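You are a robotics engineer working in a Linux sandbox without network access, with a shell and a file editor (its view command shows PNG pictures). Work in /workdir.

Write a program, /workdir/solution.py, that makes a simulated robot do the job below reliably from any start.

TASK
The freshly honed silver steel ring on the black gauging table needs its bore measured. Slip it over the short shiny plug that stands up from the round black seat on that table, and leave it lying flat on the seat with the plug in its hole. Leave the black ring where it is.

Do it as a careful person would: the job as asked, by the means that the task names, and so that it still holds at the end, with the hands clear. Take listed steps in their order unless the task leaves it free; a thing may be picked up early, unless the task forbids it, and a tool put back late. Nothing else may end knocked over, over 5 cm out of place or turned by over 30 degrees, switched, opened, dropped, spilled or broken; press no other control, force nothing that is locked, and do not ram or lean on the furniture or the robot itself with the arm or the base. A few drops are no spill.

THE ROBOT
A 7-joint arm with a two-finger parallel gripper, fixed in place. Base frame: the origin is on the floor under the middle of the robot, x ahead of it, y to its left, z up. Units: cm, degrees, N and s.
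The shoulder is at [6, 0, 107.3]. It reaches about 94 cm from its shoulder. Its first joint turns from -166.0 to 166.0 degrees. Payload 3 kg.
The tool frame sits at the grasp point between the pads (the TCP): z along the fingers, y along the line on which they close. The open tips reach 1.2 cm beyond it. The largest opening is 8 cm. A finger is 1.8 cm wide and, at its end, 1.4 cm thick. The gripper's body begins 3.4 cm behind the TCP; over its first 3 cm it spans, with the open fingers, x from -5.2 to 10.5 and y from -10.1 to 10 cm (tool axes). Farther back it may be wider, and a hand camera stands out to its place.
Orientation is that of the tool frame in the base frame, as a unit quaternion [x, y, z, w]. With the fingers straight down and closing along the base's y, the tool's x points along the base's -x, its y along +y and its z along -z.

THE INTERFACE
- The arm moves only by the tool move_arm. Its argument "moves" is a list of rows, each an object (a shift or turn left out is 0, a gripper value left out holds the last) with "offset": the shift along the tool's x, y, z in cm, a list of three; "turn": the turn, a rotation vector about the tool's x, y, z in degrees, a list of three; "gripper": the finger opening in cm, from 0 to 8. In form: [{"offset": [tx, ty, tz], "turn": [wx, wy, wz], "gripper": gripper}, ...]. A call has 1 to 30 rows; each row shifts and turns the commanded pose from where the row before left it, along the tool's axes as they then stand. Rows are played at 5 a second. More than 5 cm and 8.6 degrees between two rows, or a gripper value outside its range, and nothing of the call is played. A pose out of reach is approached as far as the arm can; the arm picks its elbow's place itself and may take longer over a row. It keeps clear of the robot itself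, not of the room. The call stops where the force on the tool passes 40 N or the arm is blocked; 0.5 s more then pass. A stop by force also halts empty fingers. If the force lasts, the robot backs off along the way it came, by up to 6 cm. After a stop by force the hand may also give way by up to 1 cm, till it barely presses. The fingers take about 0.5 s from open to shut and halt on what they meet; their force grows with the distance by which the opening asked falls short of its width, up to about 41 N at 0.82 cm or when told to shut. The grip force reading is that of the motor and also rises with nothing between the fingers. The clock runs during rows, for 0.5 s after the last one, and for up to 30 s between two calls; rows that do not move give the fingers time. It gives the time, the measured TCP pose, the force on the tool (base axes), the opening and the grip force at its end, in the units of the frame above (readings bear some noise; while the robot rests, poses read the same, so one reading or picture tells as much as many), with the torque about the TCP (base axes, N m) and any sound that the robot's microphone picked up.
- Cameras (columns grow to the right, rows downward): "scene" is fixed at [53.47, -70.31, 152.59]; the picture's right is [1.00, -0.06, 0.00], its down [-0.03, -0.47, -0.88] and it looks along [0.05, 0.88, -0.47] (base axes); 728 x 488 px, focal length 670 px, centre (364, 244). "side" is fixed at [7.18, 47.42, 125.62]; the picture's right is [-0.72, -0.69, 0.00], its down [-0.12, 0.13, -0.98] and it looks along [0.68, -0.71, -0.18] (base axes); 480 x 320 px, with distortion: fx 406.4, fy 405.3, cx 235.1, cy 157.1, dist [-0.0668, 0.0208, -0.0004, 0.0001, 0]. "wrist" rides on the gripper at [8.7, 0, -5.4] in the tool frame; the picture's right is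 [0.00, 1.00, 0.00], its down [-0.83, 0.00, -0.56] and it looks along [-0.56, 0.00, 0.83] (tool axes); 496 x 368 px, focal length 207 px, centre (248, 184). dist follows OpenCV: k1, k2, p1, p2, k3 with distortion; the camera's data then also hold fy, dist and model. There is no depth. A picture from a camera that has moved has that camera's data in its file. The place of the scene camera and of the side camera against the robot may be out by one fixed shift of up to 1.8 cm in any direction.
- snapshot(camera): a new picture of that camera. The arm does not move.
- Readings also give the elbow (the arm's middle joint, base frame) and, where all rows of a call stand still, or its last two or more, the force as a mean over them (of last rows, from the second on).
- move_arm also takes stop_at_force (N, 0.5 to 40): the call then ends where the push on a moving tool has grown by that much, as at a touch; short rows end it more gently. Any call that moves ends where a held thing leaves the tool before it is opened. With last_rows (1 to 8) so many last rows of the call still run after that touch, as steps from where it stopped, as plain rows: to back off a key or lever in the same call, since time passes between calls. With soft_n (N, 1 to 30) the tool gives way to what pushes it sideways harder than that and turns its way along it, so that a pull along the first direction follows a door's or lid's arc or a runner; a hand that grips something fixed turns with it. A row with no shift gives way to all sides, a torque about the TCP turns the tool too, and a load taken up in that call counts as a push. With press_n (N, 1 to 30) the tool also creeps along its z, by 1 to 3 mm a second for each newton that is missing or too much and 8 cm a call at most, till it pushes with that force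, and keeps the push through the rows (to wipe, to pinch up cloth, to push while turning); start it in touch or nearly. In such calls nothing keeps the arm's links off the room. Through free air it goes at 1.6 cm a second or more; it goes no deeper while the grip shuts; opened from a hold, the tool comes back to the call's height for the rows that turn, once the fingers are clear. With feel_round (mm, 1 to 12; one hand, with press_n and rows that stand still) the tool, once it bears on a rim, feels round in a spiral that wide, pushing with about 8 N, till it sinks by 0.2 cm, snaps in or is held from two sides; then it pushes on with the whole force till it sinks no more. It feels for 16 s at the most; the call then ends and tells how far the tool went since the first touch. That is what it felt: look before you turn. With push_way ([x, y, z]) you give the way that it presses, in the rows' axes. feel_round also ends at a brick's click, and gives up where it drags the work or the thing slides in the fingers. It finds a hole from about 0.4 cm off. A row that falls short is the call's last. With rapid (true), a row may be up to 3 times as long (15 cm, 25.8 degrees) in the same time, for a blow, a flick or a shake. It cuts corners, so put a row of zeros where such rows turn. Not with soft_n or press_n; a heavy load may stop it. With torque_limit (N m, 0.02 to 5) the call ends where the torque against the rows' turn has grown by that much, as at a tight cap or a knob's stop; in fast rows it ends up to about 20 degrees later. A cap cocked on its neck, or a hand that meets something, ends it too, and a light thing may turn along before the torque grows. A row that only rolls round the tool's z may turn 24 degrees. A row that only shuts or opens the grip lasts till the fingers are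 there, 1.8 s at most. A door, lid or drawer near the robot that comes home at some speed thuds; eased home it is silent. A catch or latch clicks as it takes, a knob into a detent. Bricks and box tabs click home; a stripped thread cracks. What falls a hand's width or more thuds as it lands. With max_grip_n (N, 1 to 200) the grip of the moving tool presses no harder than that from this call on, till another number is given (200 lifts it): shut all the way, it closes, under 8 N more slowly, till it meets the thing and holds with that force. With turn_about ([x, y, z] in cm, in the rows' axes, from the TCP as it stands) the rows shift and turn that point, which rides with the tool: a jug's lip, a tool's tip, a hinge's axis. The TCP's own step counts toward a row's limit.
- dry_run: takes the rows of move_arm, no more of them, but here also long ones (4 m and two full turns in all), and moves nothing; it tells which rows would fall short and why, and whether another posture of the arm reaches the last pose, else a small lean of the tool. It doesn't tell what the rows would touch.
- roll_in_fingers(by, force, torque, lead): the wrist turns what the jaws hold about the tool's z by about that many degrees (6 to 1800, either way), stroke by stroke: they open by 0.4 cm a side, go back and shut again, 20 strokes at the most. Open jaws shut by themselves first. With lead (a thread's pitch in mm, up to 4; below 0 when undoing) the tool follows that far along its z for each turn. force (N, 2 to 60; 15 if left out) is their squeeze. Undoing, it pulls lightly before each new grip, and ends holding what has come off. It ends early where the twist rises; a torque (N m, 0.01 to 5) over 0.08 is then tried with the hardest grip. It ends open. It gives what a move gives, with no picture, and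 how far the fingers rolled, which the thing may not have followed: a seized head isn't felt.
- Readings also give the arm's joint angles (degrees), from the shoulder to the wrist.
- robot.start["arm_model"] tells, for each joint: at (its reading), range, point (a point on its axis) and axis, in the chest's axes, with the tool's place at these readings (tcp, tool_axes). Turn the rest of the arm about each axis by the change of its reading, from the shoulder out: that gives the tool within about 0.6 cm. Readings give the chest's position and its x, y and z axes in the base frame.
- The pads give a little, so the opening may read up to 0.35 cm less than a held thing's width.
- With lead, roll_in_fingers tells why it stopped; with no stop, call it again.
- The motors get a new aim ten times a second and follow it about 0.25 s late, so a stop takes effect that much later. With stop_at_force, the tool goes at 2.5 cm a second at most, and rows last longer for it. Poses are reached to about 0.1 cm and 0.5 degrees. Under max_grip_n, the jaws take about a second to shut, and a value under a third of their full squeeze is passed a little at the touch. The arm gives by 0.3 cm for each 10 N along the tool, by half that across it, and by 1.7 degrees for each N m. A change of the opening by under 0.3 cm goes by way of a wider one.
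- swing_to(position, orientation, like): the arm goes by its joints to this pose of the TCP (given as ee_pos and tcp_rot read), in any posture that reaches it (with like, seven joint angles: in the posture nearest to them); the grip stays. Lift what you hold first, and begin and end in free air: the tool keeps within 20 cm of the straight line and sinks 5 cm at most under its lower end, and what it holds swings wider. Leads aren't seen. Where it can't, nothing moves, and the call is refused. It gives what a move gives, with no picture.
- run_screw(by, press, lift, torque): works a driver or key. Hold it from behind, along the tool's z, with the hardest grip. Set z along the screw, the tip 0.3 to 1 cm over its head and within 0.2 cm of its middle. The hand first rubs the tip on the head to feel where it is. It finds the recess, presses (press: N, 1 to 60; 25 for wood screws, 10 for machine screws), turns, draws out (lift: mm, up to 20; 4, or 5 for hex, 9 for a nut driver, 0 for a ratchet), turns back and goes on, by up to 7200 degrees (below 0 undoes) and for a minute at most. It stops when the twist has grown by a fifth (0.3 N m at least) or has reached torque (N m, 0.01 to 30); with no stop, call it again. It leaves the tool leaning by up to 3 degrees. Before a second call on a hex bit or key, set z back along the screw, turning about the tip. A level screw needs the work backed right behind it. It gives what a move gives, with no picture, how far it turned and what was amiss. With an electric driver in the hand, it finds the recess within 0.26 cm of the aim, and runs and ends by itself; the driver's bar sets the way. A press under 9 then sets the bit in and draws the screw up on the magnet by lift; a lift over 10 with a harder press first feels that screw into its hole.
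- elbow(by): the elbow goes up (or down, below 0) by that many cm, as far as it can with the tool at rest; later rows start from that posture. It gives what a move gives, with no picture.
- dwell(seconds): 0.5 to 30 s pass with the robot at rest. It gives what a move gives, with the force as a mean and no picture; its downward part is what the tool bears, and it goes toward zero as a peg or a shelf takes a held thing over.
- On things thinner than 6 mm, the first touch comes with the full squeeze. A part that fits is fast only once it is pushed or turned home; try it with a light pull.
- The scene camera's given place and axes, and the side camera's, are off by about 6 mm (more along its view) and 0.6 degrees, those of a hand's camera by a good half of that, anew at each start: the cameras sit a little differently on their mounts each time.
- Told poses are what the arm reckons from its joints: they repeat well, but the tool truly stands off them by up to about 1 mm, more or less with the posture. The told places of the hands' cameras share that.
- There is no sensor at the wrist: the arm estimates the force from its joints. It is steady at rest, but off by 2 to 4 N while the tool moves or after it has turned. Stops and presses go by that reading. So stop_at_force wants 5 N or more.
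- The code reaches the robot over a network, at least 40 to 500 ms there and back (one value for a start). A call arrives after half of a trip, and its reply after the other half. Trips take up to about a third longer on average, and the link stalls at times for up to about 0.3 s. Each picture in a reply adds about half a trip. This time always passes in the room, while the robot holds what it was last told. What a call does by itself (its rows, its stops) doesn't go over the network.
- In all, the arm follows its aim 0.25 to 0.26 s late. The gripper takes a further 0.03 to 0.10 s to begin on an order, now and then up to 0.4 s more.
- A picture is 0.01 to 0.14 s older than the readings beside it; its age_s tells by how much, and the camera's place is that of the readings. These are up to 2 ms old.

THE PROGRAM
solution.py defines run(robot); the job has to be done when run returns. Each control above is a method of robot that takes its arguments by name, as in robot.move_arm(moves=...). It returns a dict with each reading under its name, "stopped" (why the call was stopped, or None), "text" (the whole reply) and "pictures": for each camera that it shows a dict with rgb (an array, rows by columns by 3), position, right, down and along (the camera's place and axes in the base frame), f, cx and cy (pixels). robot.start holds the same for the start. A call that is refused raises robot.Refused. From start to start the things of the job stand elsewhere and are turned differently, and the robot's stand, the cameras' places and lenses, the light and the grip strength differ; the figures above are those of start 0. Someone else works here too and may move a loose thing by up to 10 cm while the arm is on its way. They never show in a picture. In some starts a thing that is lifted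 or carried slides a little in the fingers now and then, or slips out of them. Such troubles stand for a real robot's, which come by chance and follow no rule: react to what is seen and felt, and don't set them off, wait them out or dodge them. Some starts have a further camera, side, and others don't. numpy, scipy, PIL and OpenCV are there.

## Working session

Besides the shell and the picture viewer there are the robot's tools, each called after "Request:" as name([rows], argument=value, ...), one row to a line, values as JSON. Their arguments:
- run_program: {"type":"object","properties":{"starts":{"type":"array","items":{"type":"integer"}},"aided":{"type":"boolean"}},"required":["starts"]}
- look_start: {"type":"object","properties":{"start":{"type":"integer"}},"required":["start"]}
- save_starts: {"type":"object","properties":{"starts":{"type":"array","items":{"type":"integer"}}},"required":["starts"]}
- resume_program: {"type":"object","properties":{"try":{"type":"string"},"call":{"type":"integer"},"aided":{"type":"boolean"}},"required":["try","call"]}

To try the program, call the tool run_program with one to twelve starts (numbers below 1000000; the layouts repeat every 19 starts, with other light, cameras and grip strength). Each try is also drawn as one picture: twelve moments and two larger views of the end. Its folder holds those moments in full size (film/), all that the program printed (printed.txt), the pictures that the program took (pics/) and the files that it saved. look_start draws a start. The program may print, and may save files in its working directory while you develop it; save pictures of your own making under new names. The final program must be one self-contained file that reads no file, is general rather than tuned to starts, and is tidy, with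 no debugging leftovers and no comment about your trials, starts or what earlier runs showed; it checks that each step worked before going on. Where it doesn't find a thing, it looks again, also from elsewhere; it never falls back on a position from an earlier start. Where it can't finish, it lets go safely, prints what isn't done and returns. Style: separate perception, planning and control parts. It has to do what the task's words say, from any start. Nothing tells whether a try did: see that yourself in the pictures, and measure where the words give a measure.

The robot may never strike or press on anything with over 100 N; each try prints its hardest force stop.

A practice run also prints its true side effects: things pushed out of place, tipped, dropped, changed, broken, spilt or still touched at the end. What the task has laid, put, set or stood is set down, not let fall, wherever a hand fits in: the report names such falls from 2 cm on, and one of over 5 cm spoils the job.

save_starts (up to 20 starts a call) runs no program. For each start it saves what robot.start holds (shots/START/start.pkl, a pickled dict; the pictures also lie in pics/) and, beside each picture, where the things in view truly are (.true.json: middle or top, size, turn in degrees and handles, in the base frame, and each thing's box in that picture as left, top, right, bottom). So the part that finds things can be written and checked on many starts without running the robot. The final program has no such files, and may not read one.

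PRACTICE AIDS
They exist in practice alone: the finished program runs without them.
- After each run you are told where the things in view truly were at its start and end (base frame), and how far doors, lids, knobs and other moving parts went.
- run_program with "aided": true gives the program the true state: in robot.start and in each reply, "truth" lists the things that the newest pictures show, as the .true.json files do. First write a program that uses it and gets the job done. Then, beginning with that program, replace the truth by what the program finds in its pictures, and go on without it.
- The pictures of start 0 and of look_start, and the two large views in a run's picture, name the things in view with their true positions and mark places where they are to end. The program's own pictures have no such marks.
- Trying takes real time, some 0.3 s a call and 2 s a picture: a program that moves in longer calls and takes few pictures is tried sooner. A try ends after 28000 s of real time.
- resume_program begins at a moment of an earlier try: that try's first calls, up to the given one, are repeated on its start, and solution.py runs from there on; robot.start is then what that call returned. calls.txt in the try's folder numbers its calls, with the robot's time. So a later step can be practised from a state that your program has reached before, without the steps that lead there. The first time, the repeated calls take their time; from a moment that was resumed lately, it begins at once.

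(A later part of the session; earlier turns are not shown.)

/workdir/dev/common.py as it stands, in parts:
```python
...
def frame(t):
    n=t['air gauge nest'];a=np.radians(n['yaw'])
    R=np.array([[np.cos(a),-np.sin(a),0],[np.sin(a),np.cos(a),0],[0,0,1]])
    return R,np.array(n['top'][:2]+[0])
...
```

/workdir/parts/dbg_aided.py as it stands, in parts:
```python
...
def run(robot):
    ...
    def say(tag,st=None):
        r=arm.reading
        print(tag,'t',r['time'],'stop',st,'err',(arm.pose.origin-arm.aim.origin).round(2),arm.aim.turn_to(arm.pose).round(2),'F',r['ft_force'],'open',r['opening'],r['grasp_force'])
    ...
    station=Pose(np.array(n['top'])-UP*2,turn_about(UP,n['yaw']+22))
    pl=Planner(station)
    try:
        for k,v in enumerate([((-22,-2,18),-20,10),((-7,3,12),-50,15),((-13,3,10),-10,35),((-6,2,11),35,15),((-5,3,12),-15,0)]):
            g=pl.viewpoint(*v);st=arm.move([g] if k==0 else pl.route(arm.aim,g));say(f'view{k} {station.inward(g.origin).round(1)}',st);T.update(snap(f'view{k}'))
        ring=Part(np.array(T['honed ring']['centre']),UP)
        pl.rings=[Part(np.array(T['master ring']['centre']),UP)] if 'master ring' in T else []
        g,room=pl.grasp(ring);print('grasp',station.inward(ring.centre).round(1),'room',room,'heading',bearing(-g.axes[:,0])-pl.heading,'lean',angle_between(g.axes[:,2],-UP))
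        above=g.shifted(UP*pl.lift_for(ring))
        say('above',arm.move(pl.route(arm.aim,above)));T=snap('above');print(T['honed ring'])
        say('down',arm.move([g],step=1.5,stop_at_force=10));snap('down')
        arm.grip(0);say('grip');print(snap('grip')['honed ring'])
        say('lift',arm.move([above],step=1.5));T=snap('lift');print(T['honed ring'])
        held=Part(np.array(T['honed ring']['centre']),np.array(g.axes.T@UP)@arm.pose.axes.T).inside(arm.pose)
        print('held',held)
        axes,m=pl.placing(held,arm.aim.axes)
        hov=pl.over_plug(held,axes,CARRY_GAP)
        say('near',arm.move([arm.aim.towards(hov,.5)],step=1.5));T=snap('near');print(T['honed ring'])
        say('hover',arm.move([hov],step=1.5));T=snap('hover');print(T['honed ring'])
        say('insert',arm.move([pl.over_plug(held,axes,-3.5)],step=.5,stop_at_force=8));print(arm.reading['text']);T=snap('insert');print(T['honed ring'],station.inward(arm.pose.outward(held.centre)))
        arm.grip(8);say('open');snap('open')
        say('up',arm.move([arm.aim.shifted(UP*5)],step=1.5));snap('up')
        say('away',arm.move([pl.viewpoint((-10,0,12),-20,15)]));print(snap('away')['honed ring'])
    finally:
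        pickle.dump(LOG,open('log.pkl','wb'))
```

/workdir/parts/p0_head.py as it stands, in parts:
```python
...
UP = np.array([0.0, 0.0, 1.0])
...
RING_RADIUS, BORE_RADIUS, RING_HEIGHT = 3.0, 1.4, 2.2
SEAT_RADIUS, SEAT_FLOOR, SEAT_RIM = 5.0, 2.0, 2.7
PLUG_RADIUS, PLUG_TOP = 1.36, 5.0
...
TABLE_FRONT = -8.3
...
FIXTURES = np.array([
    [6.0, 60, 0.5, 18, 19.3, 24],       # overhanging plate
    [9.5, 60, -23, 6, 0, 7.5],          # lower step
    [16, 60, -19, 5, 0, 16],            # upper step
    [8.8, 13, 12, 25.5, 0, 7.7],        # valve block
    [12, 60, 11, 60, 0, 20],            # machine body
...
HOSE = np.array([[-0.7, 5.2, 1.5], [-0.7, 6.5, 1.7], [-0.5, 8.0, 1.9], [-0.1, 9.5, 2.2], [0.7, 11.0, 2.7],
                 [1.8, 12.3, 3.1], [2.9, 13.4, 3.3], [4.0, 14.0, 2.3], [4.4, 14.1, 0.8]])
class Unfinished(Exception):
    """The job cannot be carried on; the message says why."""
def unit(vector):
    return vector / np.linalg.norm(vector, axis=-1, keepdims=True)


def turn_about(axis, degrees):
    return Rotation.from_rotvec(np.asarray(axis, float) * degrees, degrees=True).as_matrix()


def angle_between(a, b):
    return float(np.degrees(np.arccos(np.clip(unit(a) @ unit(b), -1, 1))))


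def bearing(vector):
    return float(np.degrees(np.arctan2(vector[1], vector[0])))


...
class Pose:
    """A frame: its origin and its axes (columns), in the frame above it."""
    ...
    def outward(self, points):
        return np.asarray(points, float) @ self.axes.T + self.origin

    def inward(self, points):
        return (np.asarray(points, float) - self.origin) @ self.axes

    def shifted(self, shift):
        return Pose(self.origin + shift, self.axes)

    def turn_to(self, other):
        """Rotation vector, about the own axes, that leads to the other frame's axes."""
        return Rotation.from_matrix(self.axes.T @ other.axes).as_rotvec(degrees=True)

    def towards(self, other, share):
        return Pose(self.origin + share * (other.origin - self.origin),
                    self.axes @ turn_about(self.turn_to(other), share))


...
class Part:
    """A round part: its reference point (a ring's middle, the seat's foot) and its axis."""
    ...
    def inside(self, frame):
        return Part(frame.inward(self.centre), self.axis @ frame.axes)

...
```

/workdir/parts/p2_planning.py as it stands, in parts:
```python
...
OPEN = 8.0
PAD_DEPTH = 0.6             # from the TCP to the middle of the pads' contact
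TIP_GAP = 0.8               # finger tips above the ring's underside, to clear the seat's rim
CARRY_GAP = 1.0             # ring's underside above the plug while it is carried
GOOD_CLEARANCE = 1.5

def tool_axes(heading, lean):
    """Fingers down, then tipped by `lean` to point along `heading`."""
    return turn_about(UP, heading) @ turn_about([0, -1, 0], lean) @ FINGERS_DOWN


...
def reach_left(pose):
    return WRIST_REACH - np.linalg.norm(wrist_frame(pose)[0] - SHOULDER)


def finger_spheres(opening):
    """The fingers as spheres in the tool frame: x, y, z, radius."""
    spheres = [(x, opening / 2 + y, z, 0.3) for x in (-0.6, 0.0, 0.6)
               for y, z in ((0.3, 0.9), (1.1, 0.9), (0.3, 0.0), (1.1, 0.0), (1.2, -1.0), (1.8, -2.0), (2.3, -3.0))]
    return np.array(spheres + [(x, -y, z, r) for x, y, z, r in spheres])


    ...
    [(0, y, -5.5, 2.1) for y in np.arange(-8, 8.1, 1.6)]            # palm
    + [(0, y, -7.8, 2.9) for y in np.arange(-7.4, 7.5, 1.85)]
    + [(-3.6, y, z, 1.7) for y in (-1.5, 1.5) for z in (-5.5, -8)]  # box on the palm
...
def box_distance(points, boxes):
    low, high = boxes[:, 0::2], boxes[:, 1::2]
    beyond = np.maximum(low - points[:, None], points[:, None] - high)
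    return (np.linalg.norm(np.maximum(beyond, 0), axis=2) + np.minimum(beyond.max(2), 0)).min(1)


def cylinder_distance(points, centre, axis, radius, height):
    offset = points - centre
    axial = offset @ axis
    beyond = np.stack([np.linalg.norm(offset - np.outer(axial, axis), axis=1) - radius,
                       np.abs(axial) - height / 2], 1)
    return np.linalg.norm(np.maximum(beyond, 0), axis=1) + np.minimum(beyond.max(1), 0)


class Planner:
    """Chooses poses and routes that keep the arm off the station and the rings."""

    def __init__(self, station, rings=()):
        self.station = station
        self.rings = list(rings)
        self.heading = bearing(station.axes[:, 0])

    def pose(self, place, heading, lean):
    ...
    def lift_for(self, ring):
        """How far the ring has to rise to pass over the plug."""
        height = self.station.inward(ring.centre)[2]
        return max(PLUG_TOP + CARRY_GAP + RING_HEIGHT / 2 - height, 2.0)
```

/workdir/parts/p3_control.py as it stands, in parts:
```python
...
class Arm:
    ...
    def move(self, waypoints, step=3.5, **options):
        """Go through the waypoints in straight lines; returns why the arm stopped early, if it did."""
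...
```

```bash
cd /workdir/parts; python3 - <<'E'
s=open('p2_planning.py').read()
a=s.index('class Planner:')
s=s[:a]+'''def held_spheres(held):
    """The lower edge of a held ring as spheres in the tool frame."""
    points, _ = circle(held, RING_RADIUS - 0.2, 0.2 - RING_HEIGHT / 2, np.arange(0, 360, 20))
    return np.c_[points, np.full(len(points), 0.2)]


class Planner:
    """Chooses poses and routes that keep the arm off the station and the rings."""

    def __init__(self, station, rings=()):
        self.station = station
        self.rings = list(rings)
        self.heading = bearing(station.axes[:, 0])

    def pose(self, place, heading, lean):
        """Tool pose from a place and a heading in the station frame."""
        return Pose(self.station.outward(place), tool_axes(self.heading + heading, lean))

    def _distance(self, points):
        local = self.station.inward(points)
        distances = [box_distance(local, FIXTURES),
                     cylinder_distance(local, UP * SEAT_RIM / 2, UP, SEAT_RADIUS, SEAT_RIM),
                     cylinder_distance(local, UP * PLUG_TOP / 2, UP, PLUG_RADIUS, PLUG_TOP)]
        distances += [cylinder_distance(points, ring.centre, ring.axis, RING_RADIUS, RING_HEIGHT)
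                      for ring in self.rings]
        return np.min(distances, axis=0)

    def _hose_distance(self, points):
        return np.linalg.norm(self.station.inward(points)[:, None] - HOSE, axis=2).min(1) - 0.35

    def finger_clearance(self, poses, held=None):
        """Room round the fingers and what they hold; the hose yields, so it counts for less."""
        spheres = finger_spheres(OPEN) if held is None else np.vstack([finger_spheres(2 * RING_RADIUS),
                                                                       held_spheres(held)])
        points = np.vstack([pose.outward(spheres[:, :3]) for pose in poses])
        radii = np.tile(spheres[:, 3], len(poses))
        return min((self._distance(points) - radii).min(), 0.45 + 0.5 * (self._hose_distance(points) - radii).min())

    def body_clearance(self, poses):
        points, radii = (np.concatenate(part) for part in zip(*map(body_spheres, poses)))
        table = box_distance(self.station.inward(points), np.array([[TABLE_FRONT, 60, -31, 62, -90, 0]]))
        return (np.min([self._distance(points), self._hose_distance(points), table], axis=0) - radii).min()

    def room(self, poses, held=None):
        """Least clearance over the poses. The fingers' place is known best, so they need half as much."""
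        return min(2 * self.finger_clearance(poses, held), self.body_clearance(poses))

    def _path_room(self, path, held):
        poses = [path[0]]
        for a, b in zip(path, path[1:]):
            steps = 1 + int(max(np.linalg.norm(b.origin - a.origin), np.linalg.norm(a.turn_to(b)) / 5))
            poses += [a.towards(b, k / steps) for k in range(1, steps + 1)]
        return self.room(poses, held)

    def route(self, start, goal, held=None):
        """Waypoints of the shortest roomy way to the goal. A held ring stays over the table."""
        if held is None:
            leaving = arriving = [(0, 0, 3), (0, 0, 7), (0, -5, 0), (0, -5, 3), (0, -10, 4), (-7, 0, 0), (-7, 0, 3),
                                  (-7, -5, 2), (-14, 0, 2), (-22, 0, 2)]
        else:
            rise = (goal.origin - start.origin)[2]
            leaving = [(0, 0, rise), (0, 0, rise / 3), (0, -3, rise / 3), (0, -3, rise), (0, -6, 1), (0, -10, 1)]
            arriving = [(0, 0, 1), (-2, 2, 0)]
        firsts = [[]] + [[start.shifted(self.station.axes @ shift)] for shift in leaving]
        lasts = [[]] + [[goal.shifted(self.station.axes @ shift)] for shift in arriving]
        paths = [[start] + first + last + [goal] for first in firsts for last in lasts]
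        paths.sort(key=lambda path: sum(np.linalg.norm(b.origin - a.origin) + 1 for a, b in zip(path, path[1:])))
        wanted = min(GOOD_ROOM, self.room([start, goal], held)) - 0.2
        rooms = []
        for path in paths:
            rooms.append(self._path_room(path, held))
            if rooms[-1] >= wanted:
                return path[1:]
        if max(rooms) < min(wanted, 0.2):
            raise Unfinished("there is no clear way for the hand")
        return paths[int(np.argmax(rooms))][1:]

    def viewpoint(self, place, heading, lean):
        """The asked pose, drawn back from the table until it is clear and within reach."""
        pose = self.pose(place, heading, lean)
        for _ in range(30):
            if reach_left(pose) > 0 and self.room([pose]) > GOOD_ROOM:
                break
            pose = pose.shifted(-self.station.axes[:, 0])
        return pose

    @staticmethod
    def grasp_pose(ring, axes):
        """Tool pose that pinches the ring's upper part across its middle."""
        slant = np.radians(angle_between(axes[:, 2], -ring.axis))
        tips = 1.2 * np.cos(slant) + 0.9 * np.sin(slant)
        height = TIP_GAP + tips - PAD_DEPTH * np.cos(slant) - RING_HEIGHT / 2
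        return Pose(ring.centre + height * ring.axis - PAD_DEPTH * axes[:, 2], axes)

    def over_plug(self, held, axes, gap):
        """Tool pose that brings the held ring's underside `gap` above the top of the plug."""
        return Pose(self.station.outward(UP * (PLUG_TOP + gap + RING_HEIGHT / 2)) - axes @ held.centre, axes)

    def placing(self, held, near):
        """Tool axes that hold the ring level over the plug, turned for room and reach; and that room."""
        level = turn_onto(near @ held.axis, UP) @ near
        rated = []
        for turn in np.arange(-70, 71, 10):
            axes = turn_about(UP, turn) @ level
            high, low = (self.over_plug(held, axes, gap) for gap in (CARRY_GAP, SEAT_FLOOR - PLUG_TOP))
            room = min(self.body_clearance([high, low]), 1 + reach_left(high))
            rated.append((min(room, GOOD_ROOM) - abs(turn) / 100, room, axes))
        _, room, axes = max(rated, key=lambda entry: entry[0])
        return axes, room

    def grasp(self, ring):
        """The best grasp of the ring that also lets it be put on the plug; and its room."""
        level_ring = Part(self.station.origin, UP)
        rated = []
        for lean in (10, 15, 20, 25, 30, 35):
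            sample = self.grasp_pose(level_ring, tool_axes(self.heading + USUAL_HEADING, lean))
            _, placing = self.placing(level_ring.inside(sample), sample.axes)
            for heading in np.arange(-80, 61, 5):
                pose = self.grasp_pose(ring, turn_onto(UP, ring.axis) @ tool_axes(self.heading + heading, lean))
                above = pose.shifted(ring.axis * APPROACH)
                room = min(self.room([pose, pose.towards(above, 0.5), above]), 1 + reach_left(above), placing)
                merit = min(room, GOOD_ROOM) - abs(heading - USUAL_HEADING) / 100 - abs(lean - 15) / 30
                rated.append((merit, room, pose))
        _, room, pose = max(rated, key=lambda entry: entry[0])
        return pose, room


'''
s=s.replace("GOOD_CLEARANCE = 1.5","APPROACH = 2.2              # the straight last stretch down to a grasp\nGOOD_ROOM = 1.8\nUSUAL_HEADING = -20         # of the hand in the station frame: about straight out from the robot")
open('p2_planning.py','w').write(s)
s=open('p0_head.py').read()
s=s.replace('''def bearing(''','''def turn_onto(a, b):
    """The shortest rotation that takes direction a to direction b."""
    return turn_about(unit(np.cross(a, b) + 1e-12), angle_between(a, b))


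def bearing(''')
s+='''def circle(part, radius, height, angles, towards=(1.0, 0.0, 0.0)):
    """Points and tangents of a circle round a part's axis; angle 0 lies on the side of `towards`."""
    second = unit(np.cross(part.axis, towards) + 1e-9)
    first = np.cross(second, part.axis)
    cos, sin = np.cos(np.radians(angles))[:, None], np.sin(np.radians(angles))[:, None]
    return part.centre + height * part.axis + radius * (cos * first + sin * second), cos * second - sin * first


'''
open('p0_head.py','w').write(s)
s=open('dbg_aided.py').read()
s=s.replace("above=g.shifted(UP*pl.lift_for(ring))","above=g.shifted(UP*APPROACH);pl.rings.append(ring)")
s=s.replace("say('lift',","pl.rings.pop();say('lift',")
s=s.replace("say('near',arm.move([arm.aim.towards(hov,.5)],step=1.5))","near=hov.shifted(unit((arm.aim.origin-hov.origin)*[1,1,0])*4.5);rt=pl.route(arm.aim,near,held);print([station.inward(p.origin).round(1) for p in rt]);say('near',arm.move(rt,step=1.5))")
open('dbg_aided.py','w').write(s)
E
cat p0_head.py p2_planning.py p3_control.py dbg_aided.py > ../solution.py; cd ..; cat > dev/tplan.py <<'E'
import sys;sys.path.insert(0,'/workdir')
from solution import *
import time
for r,rob in [((-6.7,4.2),(86.1,1.4)),((-6.6,8.8),(76.1,1.4)),((-6.6,7.4),(76.1,1.4)),((-6.4,11.4),(86.1,1.4)),((-6.6,5.2),(87.9,-7.8)),((-10,16),(87.9,-7.8)),((-10,16),(76,1.4)),((-3,13),(87.9,-7.8)),((1,9),(87.9,-7.8))]:
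    st=Pose(np.array([*rob,95.5]),turn_about(UP,22));ring=Part(st.origin+[*r,1.1],UP)
    pl=Planner(st,[Part(ring.centre+[-4,10.5,0],UP)]);t=time.time();g,room=pl.grasp(ring);held=ring.inside(g)
    a,m=pl.placing(held,g.axes)
    print(r,rob,round(room,2),round(bearing(-g.axes[:,0])-22),round(angle_between(g.axes[:,2],-UP)),round(pl.finger_clearance([g]),2),round(pl.body_clearance([g]),2),'place',round(bearing(-a[:,0])-22),round(m,2),round(time.time()-t,2))
    ab=g.shifted(UP*APPROACH)
    try:
        v=pl.viewpoint((-5,3,12),-15,10);pl.rings.append(ring);rt=pl.route(v,ab);print('    in ',[st.inward(p.origin).round(1).tolist() for p in rt],round(pl._path_room([v]+rt,None),2));pl.rings.pop()
        rt=pl.route(ab,pl.over_plug(held,a,1),held);print('    out',[st.inward(p.origin).round(1).tolist() for p in rt],round(pl._path_room([ab]+rt,held),2),round(time.time()-t,2))
    except Unfinished as e: print('   ',e)
E
python3 dev/tplan.py
```

```text
(-6.7, 4.2) (86.1, 1.4) 1.94 -25 15 0.97 3.26 place -25 2.41 0.23
    in  [[-4.8, 6.5, 4.4]] 2.61
    out [[-2.1, 2.1, 8.2], [-0.1, 0.1, 8.2]] -0.08 0.25
(-6.6, 8.8) (76.1, 1.4) 1.66 -20 30 1.55 2.75 place -20 2.29 0.22
    in  [[-10.1, 10.7, 4.5], [-3.1, 10.7, 4.5]] 1.66
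    out [[-2.3, 2.1, 8.3], [-0.3, 0.1, 8.3]] 0.53 0.3
(-6.6, 7.4) (76.1, 1.4) 1.69 -40 15 0.97 2.01 place -40 1.71 0.22
    in  [[-3.5, 4.4, 7.4], [-3.5, 9.4, 4.4]] 1.82
    out [[-3.5, 6.4, 8.2], [-0.1, 0.1, 8.2]] 0.87 0.26
(-6.4, 11.4) (86.1, 1.4) 1.61 -10 35 0.83 1.85 place -10 1.99 0.22
    in  [[-9.0, 8.0, 6.5], [-2.0, 13.0, 4.5]] 1.61
    out [[-0.3, 0.1, 9.3], [-0.3, 0.1, 8.3]] 0.75 0.38
(-6.6, 5.2) (87.9, -7.8) 1.8 -25 20 0.9 3.12 place -25 1.91 0.22
    in  [[-4.4, 7.4, 4.4]] 2.26
    out [[-4.4, 7.4, 5.7], [-2.2, 2.1, 8.2], [-0.2, 0.1, 8.2]] 0.73 0.27
(-10, 16) (87.9, -7.8) 0.99 -10 35 2.4 1.41 place -10 1.99 0.24
    in  [[-10.6, 13.6, 6.5], [-3.6, 18.6, 4.5]] 0.94
    out [[-3.6, 12.6, 5.5], [-2.3, 2.1, 8.3], [-0.3, 0.1, 8.3]] 0.71 0.5
(-10, 16) (76, 1.4) 0.99 -10 35 2.4 1.41 place -10 1.99 0.22
    in  [[-10.6, 13.6, 6.5], [-3.6, 18.6, 4.5]] 0.94
    out [[-3.6, 12.6, 5.5], [-2.3, 2.1, 8.3], [-0.3, 0.1, 8.3]] 0.71 0.43
(-3, 13) (87.9, -7.8) 0.92 0 25 0.89 0.92 place 0 2.32 0.22
    in  [[-12.2, 13.2, 6.5], [1.8, 13.2, 4.5]] 0.85
    out [[-2.3, 2.0, 8.3], [-0.3, 0.0, 8.3]] 0.58 0.49
(1, 9) (87.9, -7.8) -0.67 40 20 0.47 -0.67 place 10 1.78 0.22
    in  [[4.1, 7.8, 4.4]] -0.29
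    out [[-0.2, -0.0, 9.2], [-0.2, -0.0, 8.2]] -0.36 0.25
```

```bash
cd /workdir/parts; python3 - <<'E'
s=open('p2_planning.py').read()
a=s.index('    def finger_clearance');b=s.index('    def viewpoint')
s=s[:a]+'''    def finger_clearance(self, poses, held=None):
        """Room round the fingers and what they hold, for each pose. The hose yields, so it counts for less."""
        spheres = finger_spheres(OPEN) if held is None else np.vstack([finger_spheres(2 * RING_RADIUS),
                                                                       held_spheres(held)])
        points = np.vstack([pose.outward(spheres[:, :3]) for pose in poses])
        radii = np.tile(spheres[:, 3], len(poses))
        clearance = np.minimum(self._distance(points) - radii, 0.45 + 0.5 * (self._hose_distance(points) - radii))
        return clearance.reshape(len(poses), -1).min(1)

    def body_clearance(self, poses):
        points, radii = (np.concatenate(part) for part in zip(*map(body_spheres, poses)))
        table = box_distance(self.station.inward(points), np.array([[TABLE_FRONT, 60, -31, 62, -90, 0]]))
        clearance = np.min([self._distance(points), self._hose_distance(points), table], axis=0) - radii
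        return clearance.reshape(len(poses), -1).min(1)

    def room(self, poses, held=None):
        """Clearance for each pose. The fingers' place is known best, so they need half as much."""
        return np.minimum(2 * self.finger_clearance(poses, held), self.body_clearance(poses))

    def route(self, start, goal, held=None):
        """Waypoints of a short and roomy way to the goal. A held ring stays over the table."""
        if held is None:
            leaving = arriving = [(0, 0, 3), (0, 0, 7), (0, -5, 0), (0, -5, 3), (0, -10, 4), (-7, 0, 0), (-7, 0, 3),
                                  (-7, -5, 2), (-14, 0, 2), (-22, 0, 2)]
        else:
            rise = (goal.origin - start.origin)[2]
            leaving = [(0, 0, rise), (0, 0, rise / 2), (0, -3, rise / 2), (0, -3, rise), (0, -6, 1), (0, -10, 1)]
            arriving = [(0, 0, 1), (-1, 4, 0)]
        firsts = [[]] + [[start.shifted(self.station.axes @ shift)] for shift in leaving]
        lasts = [[]] + [[goal.shifted(self.station.axes @ shift)] for shift in arriving]
        paths = sorted(([start] + first + last + [goal] for first in firsts for last in lasts), key=path_length)
        best, least_cost, least_room = None, np.inf, 0
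        for path in paths:
            if path_length(path) >= least_cost:
                break
            room = self.room(poses_along(path), held)
            cost = path_length(path) + 10 * np.sum(np.maximum(GOOD_ROOM - room, 0) ** 2)
            if cost < least_cost:
                best, least_cost, least_room = path, cost, room.min()
        if least_room < min(0.2, self.room([start, goal], held).min() - 0.2):
            raise Unfinished("there is no clear way for the hand")
        return best[1:]

'''+s[b:]
s=s.replace('''class Planner:''','''def path_length(path):
    return sum(np.linalg.norm(b.origin - a.origin) + 0.5 for a, b in zip(path, path[1:]))


def poses_along(path):
    """Poses at most 1 cm and 5 degrees apart along straight lines through the waypoints."""
    poses = [path[0]]
    for a, b in zip(path, path[1:]):
        steps = 1 + int(max(np.linalg.norm(b.origin - a.origin), np.linalg.norm(a.turn_to(b)) / 5))
        poses += [a.towards(b, k / steps) for k in range(1, steps + 1)]
    return poses


class Planner:''')
s=s.replace("self.room([pose]) > GOOD","self.room([pose])[0] > GOOD").replace("self.body_clearance([high, low]),","*self.body_clearance([high, low]),").replace("min(self.room([pose, pose.towards","min(*self.room([pose, pose.towards")
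s=s.replace("(0, y, -7.8, 2.9)","(0, y, -7.2, 2.9)").replace("abs(lean - 15) / 30","abs(lean - 15) / 20")
open('p2_planning.py','w').write(s)
E
cat p0_head.py p2_planning.py p3_control.py dbg_aided.py > ../solution.py; cd ..; sed -i 's/pl._path_room(\[v\]+rt,None)/pl.room(poses_along([v]+rt)).min()/; s/pl._path_room(\[ab\]+rt,held)/pl.room(poses_along([ab]+rt),held).min()/; s/clearance(\[g\])/clearance([g])[0]/g' dev/tplan.py; python3 dev/tplan.py
```

```text
(-6.7, 4.2) (86.1, 1.4) 1.94 -25 15 0.97 3.26 place -25 2.41 0.21
    in  [[-4.8, 6.5, 4.4]] 2.61
    out [[-4.8, 6.5, 6.3], [-1.1, 4.1, 8.2], [-0.1, 0.1, 8.2]] -0.08 0.32
(-6.6, 8.8) (76.1, 1.4) 1.58 -20 15 1.56 2.31 place -20 2.41 0.21
    in  [[-3.0, 0.7, 8.4], [-3.0, 10.7, 4.4]] 1.43
    out [[-1.1, 4.1, 8.2], [-0.1, 0.1, 8.2]] 0.63 0.37
(-6.6, 7.4) (76.1, 1.4) 1.83 -20 15 0.92 3.22 place -20 2.41 0.21
    in  [[-3.5, 4.4, 7.4], [-3.5, 9.4, 4.4]] 1.86
    out [[-3.5, 6.4, 6.3], [-1.1, 4.1, 8.2], [-0.1, 0.1, 8.2]] 0.87 0.33
(-6.4, 11.4) (86.1, 1.4) 0.92 0 15 0.46 1.22 place 0 2.41 0.21
    in  [[-8.8, 13.0, 4.4], [-1.8, 13.0, 4.4]] 1.14
    out [[-0.2, -0.0, 9.2], [-0.2, -0.0, 8.2]] 0.73 0.88
(-6.6, 5.2) (87.9, -7.8) 1.55 -25 15 0.91 3.26 place -25 1.57 0.21
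    in  [[-4.3, 7.4, 4.4]] 2.51
    out [[-4.3, 7.4, 6.3], [-1.1, 4.1, 8.2], [-0.1, 0.1, 8.2]] 0.83 0.32
(-10, 16) (87.9, -7.8) 0.99 -10 35 2.4 1.35 place -10 1.99 0.21
    in  [[-10.6, 13.6, 6.5], [-3.6, 18.6, 4.5]] 0.94
    out [[-3.6, 8.6, 5.5], [-1.3, 4.1, 8.3], [-0.3, 0.1, 8.3]] 0.82 1.2
(-10, 16) (76, 1.4) 0.99 -10 35 2.4 1.35 place -10 1.99 0.26
    in  [[-10.6, 13.6, 6.5], [-3.6, 18.6, 4.5]] 0.94
    out [[-3.6, 8.6, 5.5], [-1.3, 4.1, 8.3], [-0.3, 0.1, 8.3]] 0.82 1.22
(-3, 13) (87.9, -7.8) 0.92 0 25 0.89 0.92 place 0 2.32 0.22
    in  [[-5.2, 8.2, 6.5], [1.8, 13.2, 4.5]] 0.92
    out [[-1.3, 4.0, 8.3], [-0.3, 0.0, 8.3]] 0.74 1.31
(1, 9) (87.9, -7.8) -0.67 40 20 0.47 -0.67 place 10 1.78 0.22
    in  [[-5.0, -2.0, 12.0], [4.1, 7.8, 4.4]] -0.29
    out [[-1.2, 4.0, 8.2], [-0.2, -0.0, 8.2]] -0.29 1.5
```

Request:
run_program(starts=[1,3,14], aided=true)

```text
start 1: the program ran to its end; ended at 38 s after 30 calls; force stops 0; side effects: none; picture: runs/003_start1/film.png
truly, at the start (base frame, cm): honed ring middle [74.5, 5.7, 96.6], turned 0.0 degrees; air gauge nest top [81.1, 1.4, 97.5], turned 0.0 degrees
truly, at the end (base frame, cm): honed ring middle [81.1, 1.4, 98.6], turned 0.0 degrees; air gauge nest top [81.1, 1.4, 97.5], turned 0.0 degrees; gauge button middle [86.0, -12.8, 99.9], slid to -0.0 (shut 0.0, open 0.4); master ring middle [70.5, 16.2, 96.6], turned 0.0 degrees; zero button middle [89.0, -20.2, 99.9], slid to -0.0 (shut 0.0, open 0.4); gauge air valve middle [70.2, -3.0, 76.6], turned to 0.0 degrees (shut 0.0, open 90.0)
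truly, parts that move: gauge button slides from 0 (shut) to 4 (open) mm: -0 at the start, -0 to -0 on the way, -0 at the end; zero button slides from 0 (shut) to 4 (open) mm: -0 at the start, -0 to -0 on the way, -0 at the end; gauge air valve turns from 0 (shut) to 90 (open) degrees: 0 at the start, 0 to 0 on the way, 0 at the end
F [-0.7, -1.8, 1.2] open 8.0 0.0
grip t 21.2 stop None err [-0.03  0.01  0.09] [-0.25  0.04 -0.1 ] F [0.0, -2.3, 0.7] open 5.98 23.0
{'name': 'honed ring', 'centre': [74.5, 5.7, 96.6], 'size': [6.0, 6.0, 2.2], 'yaw': 0.0, 'tilt': 0, 'foot_top_z': [95.5, 97.7]}
lift t 23.1 stop None err [0.03 0.01 0.05] [-0.13  0.14 -0.12] F [1.2, 1.3, -3.7] open 5.98 22.8
{'name': 'honed ring', 'centre': [74.5, 5.7, 98.8], 'size': [6.0, 6.0, 2.2], 'yaw': 0.0, 'tilt': 0, 'foot_top_z': [97.7, 99.9]}
held Part(centre=array([ 0.17341678, -0.01528327,  1.13339889]), axis=array([-2.58819045e-01,  1.57015330e-18, -9.65925826e-01]))
[array([-4.6,  6.5,  6.3]), array([-2.7,  3.8,  8.2])]
near t 25.6 stop None err [-0.03  0.03  0.04] [-0.25  0.15 -0.1 ] F [0.7, -0.9, -4.0] open 5.98 22.9
{'name': 'honed ring', 'centre': [77.3, 3.9, 102.6], 'size': [6.0, 6.0, 2.2], 'yaw': 0.0, 'tilt': 0, 'foot_top_z': [101.5, 103.7]}
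hover t 27.9 stop None err [0.07 0.01 0.01] [-0.13  0.14 -0.12] F [0.2, -1.4, -2.2] open 5.98 22.4
{'name': 'honed ring', 'centre': [81.2, 1.4, 102.6], 'size': [6.0, 6.0, 2.2], 'yaw': 0.0, 'tilt': 0, 'foot_top_z': [101.5, 103.7]}
insert t 30.7 stop stopped in row 8: the force on the tool changed by as much as was asked; the commanded pose now lies on the row's line, as far along as the tool got err [0. 0. 0.] [0. 0. 0.] F [-1.1, 0.3, -4.9] open 5.98 22.6
time: 30.7
ee_pos: [80.98, 1.44, 101.45]
tcp_rot: [0.068, 0.989, -0.008, 0.132]
ft_force: [-1.1, 0.3, -4.9]
wrist_torque: [0.11, 0.08, -0.12]
opening: 5.98
grasp_force: 22.6
joint angles: [15.7, 32.3, -17.7, 87.0, 9.4, 47.1, 4.3]
elbow: [29.3, 3.98, 129.8]
joints allow a turn about the tool's z of: [130.0, -230.0]
chest position: [0.0, 0.01, 107.29]
chest axes: [[1.0, 0.0, -0.0001], [0.0, 1.0, 0.0], [0.0001, 0.0, 1.0]]
stopped in row 8: the force on the tool changed by as much as was asked; the commanded pose now lies on the row's line, as far along as the tool got
{'name': 'honed ring', 'centre': [81.1, 1.4, 100.3], 'size': [6.0, 6.0, 2.2], 'yaw': 0.0, 'tilt': 0, 'foot_top_z': [99.2, 101.4]} [0.00984657 0.0063119  4.81074461]
open t 32.7 stop None err [0.01 0.01 0.11] [0. 0. 0.] F [-0.3, 0.6, 0.3] open 7.97 0.2
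up t 34.9 stop None err [0.   0.04 0.12] [0. 0. 0.] F [-0.9, 1.6, -0.8] open 7.97 0.0
away t 37.0 stop None err [-0.02 -0.01  0.18] [-0.08  0.05  0.04] F [-0.4, 0.4, -0.7] open 7.97 0.0
{'name': 'honed ring', 'centre': [81.1, 1.4, 98.6], 'size': [6.0, 6.0, 2.2], 'yaw': 0.0, 'tilt': 0, 'foot_top_z': [97.5, 99.7]}

start 3: the program ran to its end; ended at 30 s after 30 calls; force stops 0; side effects: none; picture: runs/003_start3/film.png
truly, at the start (base frame, cm): honed ring middle [57.8, -54.6, 96.6], turned -45.0 degrees; air gauge nest top [58.4, -63.5, 97.5], turned -45.0 degrees; master ring middle [62.4, -44.3, 96.6], turned -45.0 degrees
truly, at the end (base frame, cm): honed ring middle [58.4, -63.5, 98.6], turned -45.0 degrees; air gauge nest top [58.4, -63.5, 97.5], turned -45.0 degrees; gauge button middle [51.8, -77.0, 99.9], slid to -0.0 (shut 0.0, open 0.4); master ring middle [62.4, -44.3, 96.6], turned -45.0 degrees; zero button middle [48.6, -84.3, 99.9], slid to -0.0 (shut 0.0, open 0.4); gauge air valve middle [47.5, -58.8, 76.6], turned to 0.0 degrees (shut 0.0, open 90.0)
truly, parts that move: gauge button slides from 0 (shut) to 4 (open) mm: -0 at the start, -0 to -0 on the way, -0 at the end; zero button slides from 0 (shut) to 4 (open) mm: -0 at the start, -0 to -0 on the way, -0 at the end; gauge air valve turns from 0 (shut) to 90 (open) degrees: 0 at the start, 0 to 0 on the way, 0 at the end
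top None err [ 0.06  0.05 -0.01] [-0.15  0.14 -0.05] F [0.1, -1.5, 0.3] open 5.98 31.0
{'name': 'honed ring', 'centre': [57.8, -54.6, 96.6], 'size': [6.0, 6.0, 2.2], 'yaw': -45.0, 'tilt': 0, 'foot_top_z': [95.5, 97.7]}
lift t 19.0 stop None err [ 0.02 -0.01 -0.05] [-0.11  0.25 -0.06] F [0.0, -0.6, -4.2] open 5.98 30.7
{'name': 'honed ring', 'centre': [57.8, -54.6, 98.8], 'size': [6.0, 6.0, 2.2], 'yaw': -45.0, 'tilt': 0, 'foot_top_z': [97.7, 99.9]}
held Part(centre=array([ 0.19493681, -0.00631413,  1.08814511]), axis=array([-3.42020143e-01, -1.29460279e-17, -9.39692621e-01]))
[array([-4.2,  5. ,  8.2]), array([-2.2,  4.1,  8.2])]
near t 21.2 stop None err [ 0.04  0.01 -0.02] [-0.16 -0.12 -0.15] F [-0.1, -1.4, -1.8] open 5.98 30.6
{'name': 'honed ring', 'centre': [58.1, -59.0, 102.5], 'size': [6.0, 6.0, 2.2], 'yaw': -45.0, 'tilt': 0, 'foot_top_z': [101.4, 103.6]}
hover t 22.8 stop None err [ 0.   -0.03 -0.03] [-0.16 -0.12 -0.15] F [-0.3, 0.4, -3.0] open 5.98 30.8
{'name': 'honed ring', 'centre': [58.4, -63.5, 102.5], 'size': [6.0, 6.0, 2.2], 'yaw': -45.0, 'tilt': 0, 'foot_top_z': [101.4, 103.6]}
insert t 24.9 stop stopped in row 7: the force on the tool changed by as much as was asked; the commanded pose now lies on the row's line, as far along as the tool got err [0. 0. 0.] [0. 0. 0.] F [0.5, -0.5, -4.6] open 5.98 30.8
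time: 24.9
ee_pos: [58.3, -63.33, 101.8]
tcp_rot: [0.399, 0.9, -0.07, 0.159]
ft_force: [0.5, -0.5, -4.6]
wrist_torque: [0.26, 0.25, 0.14]
opening: 5.98
grasp_force: 30.8
joint angles: [-35.5, 46.7, -23.7, 65.8, 22.7, 51.4, -12.8]
elbow: [27.01, -19.1, 123.5]
joints allow a turn about the tool's z of: [140.0, -210.0]
chest position: [0.02, -0.02, 107.3]
chest axes: [[1.0, 0.0, -0.0001], [0.0, 1.0, 0.0001], [0.0001, -0.0001, 1.0]]
stopped in row 7: the force on the tool changed by as much as was asked; the commanded pose now lies on the row's line, as far along as the tool got
{'name': 'honed ring', 'centre': [58.4, -63.5, 100.7], 'size': [6.0, 6.0, 2.2], 'yaw': -45.0, 'tilt': 2, 'foot_top_z': [99.5, 101.9]} [0.01108835 0.03313157 5.21085123]
open t 26.4 stop None err [ 0.02 -0.02  0.09] [0. 0. 0.] F [1.2, -0.8, -1.3] open 7.97 0.2
up t 28.1 stop None err [-0.01  0.01  0.08] [0. 0. 0.] F [-0.1, -1.2, 0.7] open 7.97 0.0
away t 29.6 stop None err [0.03 0.04 0.1 ] [ 0.15 -0.    0.07] F [-0.6, 0.0, -0.5] open 7.97 0.0
{'name': 'honed ring', 'centre': [58.4, -63.5, 98.6], 'size': [6.0, 6.0, 2.2], 'yaw': -45.0, 'tilt': 0, 'foot_top_z': [97.5, 99.7]}

start 14: the program ran to its end; ended at 32 s after 30 calls; force stops 1, the hardest at 40 N; side effects: none; picture: runs/003_start14/film.png
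truly, at the start (base frame, cm): honed ring middle [69.5, 10.2, 96.6], turned 0.0 degrees; air gauge nest top [76.1, 1.4, 97.5], turned 0.0 degrees
truly, at the end (base frame, cm): honed ring middle [69.5, 10.2, 96.6], turned 0.0 degrees; air gauge nest top [76.1, 1.4, 97.5], turned 0.0 degrees; gauge button middle [81.0, -12.8, 99.9], slid to -0.0 (shut 0.0, open 0.4); master ring middle [65.5, 20.7, 96.6], turned 0.0 degrees; zero button middle [84.0, -20.2, 99.9], slid to -0.0 (shut 0.0, open 0.4); gauge air valve middle [65.2, -3.0, 76.6], turned to 0.0 degrees (shut 0.0, open 90.0)
truly, parts that move: gauge button slides from 0 (shut) to 4 (open) mm: -0 at the start, -0 to -0 on the way, -0 at the end; gauge air valve turns from 0 (shut) to 90 (open) degrees: 0 at the start, 0 to 0 on the way, 0 at the end; zero button slides from 0 (shut) to 4 (open) mm: -0 at the start, -0 to -0 on the way, -0 at the end
16.3
{'name': 'honed ring', 'centre': [69.5, 10.2, 96.6], 'size': [6.0, 6.0, 2.2], 'yaw': 0.0, 'tilt': 0, 'foot_top_z': [95.5, 97.7]}
lift t 20.0 stop None err [ 0.21 -1.04 -0.05] [-2.37  0.81  2.08] F [8.4, -20.1, -9.6] open 0.0 16.6
{'name': 'honed ring', 'centre': [69.5, 10.2, 96.6], 'size': [6.0, 6.0, 2.2], 'yaw': 0.0, 'tilt': 0, 'foot_top_z': [95.5, 97.7]}
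held Part(centre=array([0.84190644, 0.89004661, 3.1783031 ]), axis=array([-2.58819045e-01, -5.04363255e-18, -9.65925826e-01]))
[array([-1.3,  3.6, 10.4])]
near t 21.5 stop stopped in row 4: the force on the tool passed its limit at 40 N (the readings are from after the stop); the commanded pose is now the measured one err [0. 0. 0.] [0. 0. 0.] F [0.2, -1.0, 1.1] open 0.0 0.1
{'name': 'honed ring', 'centre': [69.5, 10.2, 96.6], 'size': [6.0, 6.0, 2.2], 'yaw': 0.0, 'tilt': 0, 'foot_top_z': [95.5, 97.7]}
hover t 24.0 stop None err [ 0.03  0.2  -0.19] [-0.67 -0.76 -1.04] F [0.0, 0.6, -0.4] open 0.0 0.1
{'name': 'honed ring', 'centre': [69.5, 10.2, 96.6], 'size': [6.0, 6.0, 2.2], 'yaw': 0.0, 'tilt': 0, 'foot_top_z': [95.5, 97.7]}
insert t 27.1 stop stopped in row 11: the force on the tool changed by as much as was asked; the commanded pose now lies on the row's line, as far along as the tool got err [0. 0. 0.] [0. 0. 0.] F [-1.7, -0.1, 0.4] open 0.0 0.0
time: 27.1
ee_pos: [76.13, 0.76, 101.63]
tcp_rot: [-0.026, 0.99, 0.007, 0.136]
ft_force: [-1.7, -0.1, 0.4]
wrist_torque: [-0.04, -0.22, 0.11]
opening: 0.0
grasp_force: 0.0
joint angles: [42.7, 31.5, -49.1, 99.8, 34.1, 46.6, -23.0]
elbow: [25.68, 9.69, 131.4]
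joints allow a turn about the tool's z of: [150.0, -200.0]
chest position: [0.02, 0.0, 107.29]
chest axes: [[1.0, 0.0, 0.0], [0.0, 1.0, 0.0], [0.0, 0.0, 1.0]]
stops so far: 1, the hardest at 40 N
stopped in row 11: the force on the tool changed by as much as was asked; the commanded pose now lies on the row's line, as far along as the tool got
{'name': 'honed ring', 'centre': [69.5, 10.2, 96.6], 'size': [6.0, 6.0, 2.2], 'yaw': 0.0, 'tilt': 0, 'foot_top_z': [95.5, 97.7]} [0.12855821 0.24310512 2.84853673]
open t 28.9 stop None err [0.   0.01 0.  ] [0. 0. 0.] F [-1.2, -0.2, 0.2] open 7.99 0.0
up t 30.6 stop None err [-0.02  0.01 -0.03] [0. 0. 0.] F [-1.1, -1.1, 0.7] open 7.99 0.1
away t 32.2 stop None err [ 0.04 -0.06 -0.12] [-0.22 -0.29 -0.17] F [0.8, 0.2, 1.2] open 7.99 0.1
{'name': 'honed ring', 'centre': [69.5, 10.2, 96.6], 'size': [6.0, 6.0, 2.2], 'yaw': 0.0, 'tilt': 0, 'foot_top_z': [95.5, 97.7]}
```

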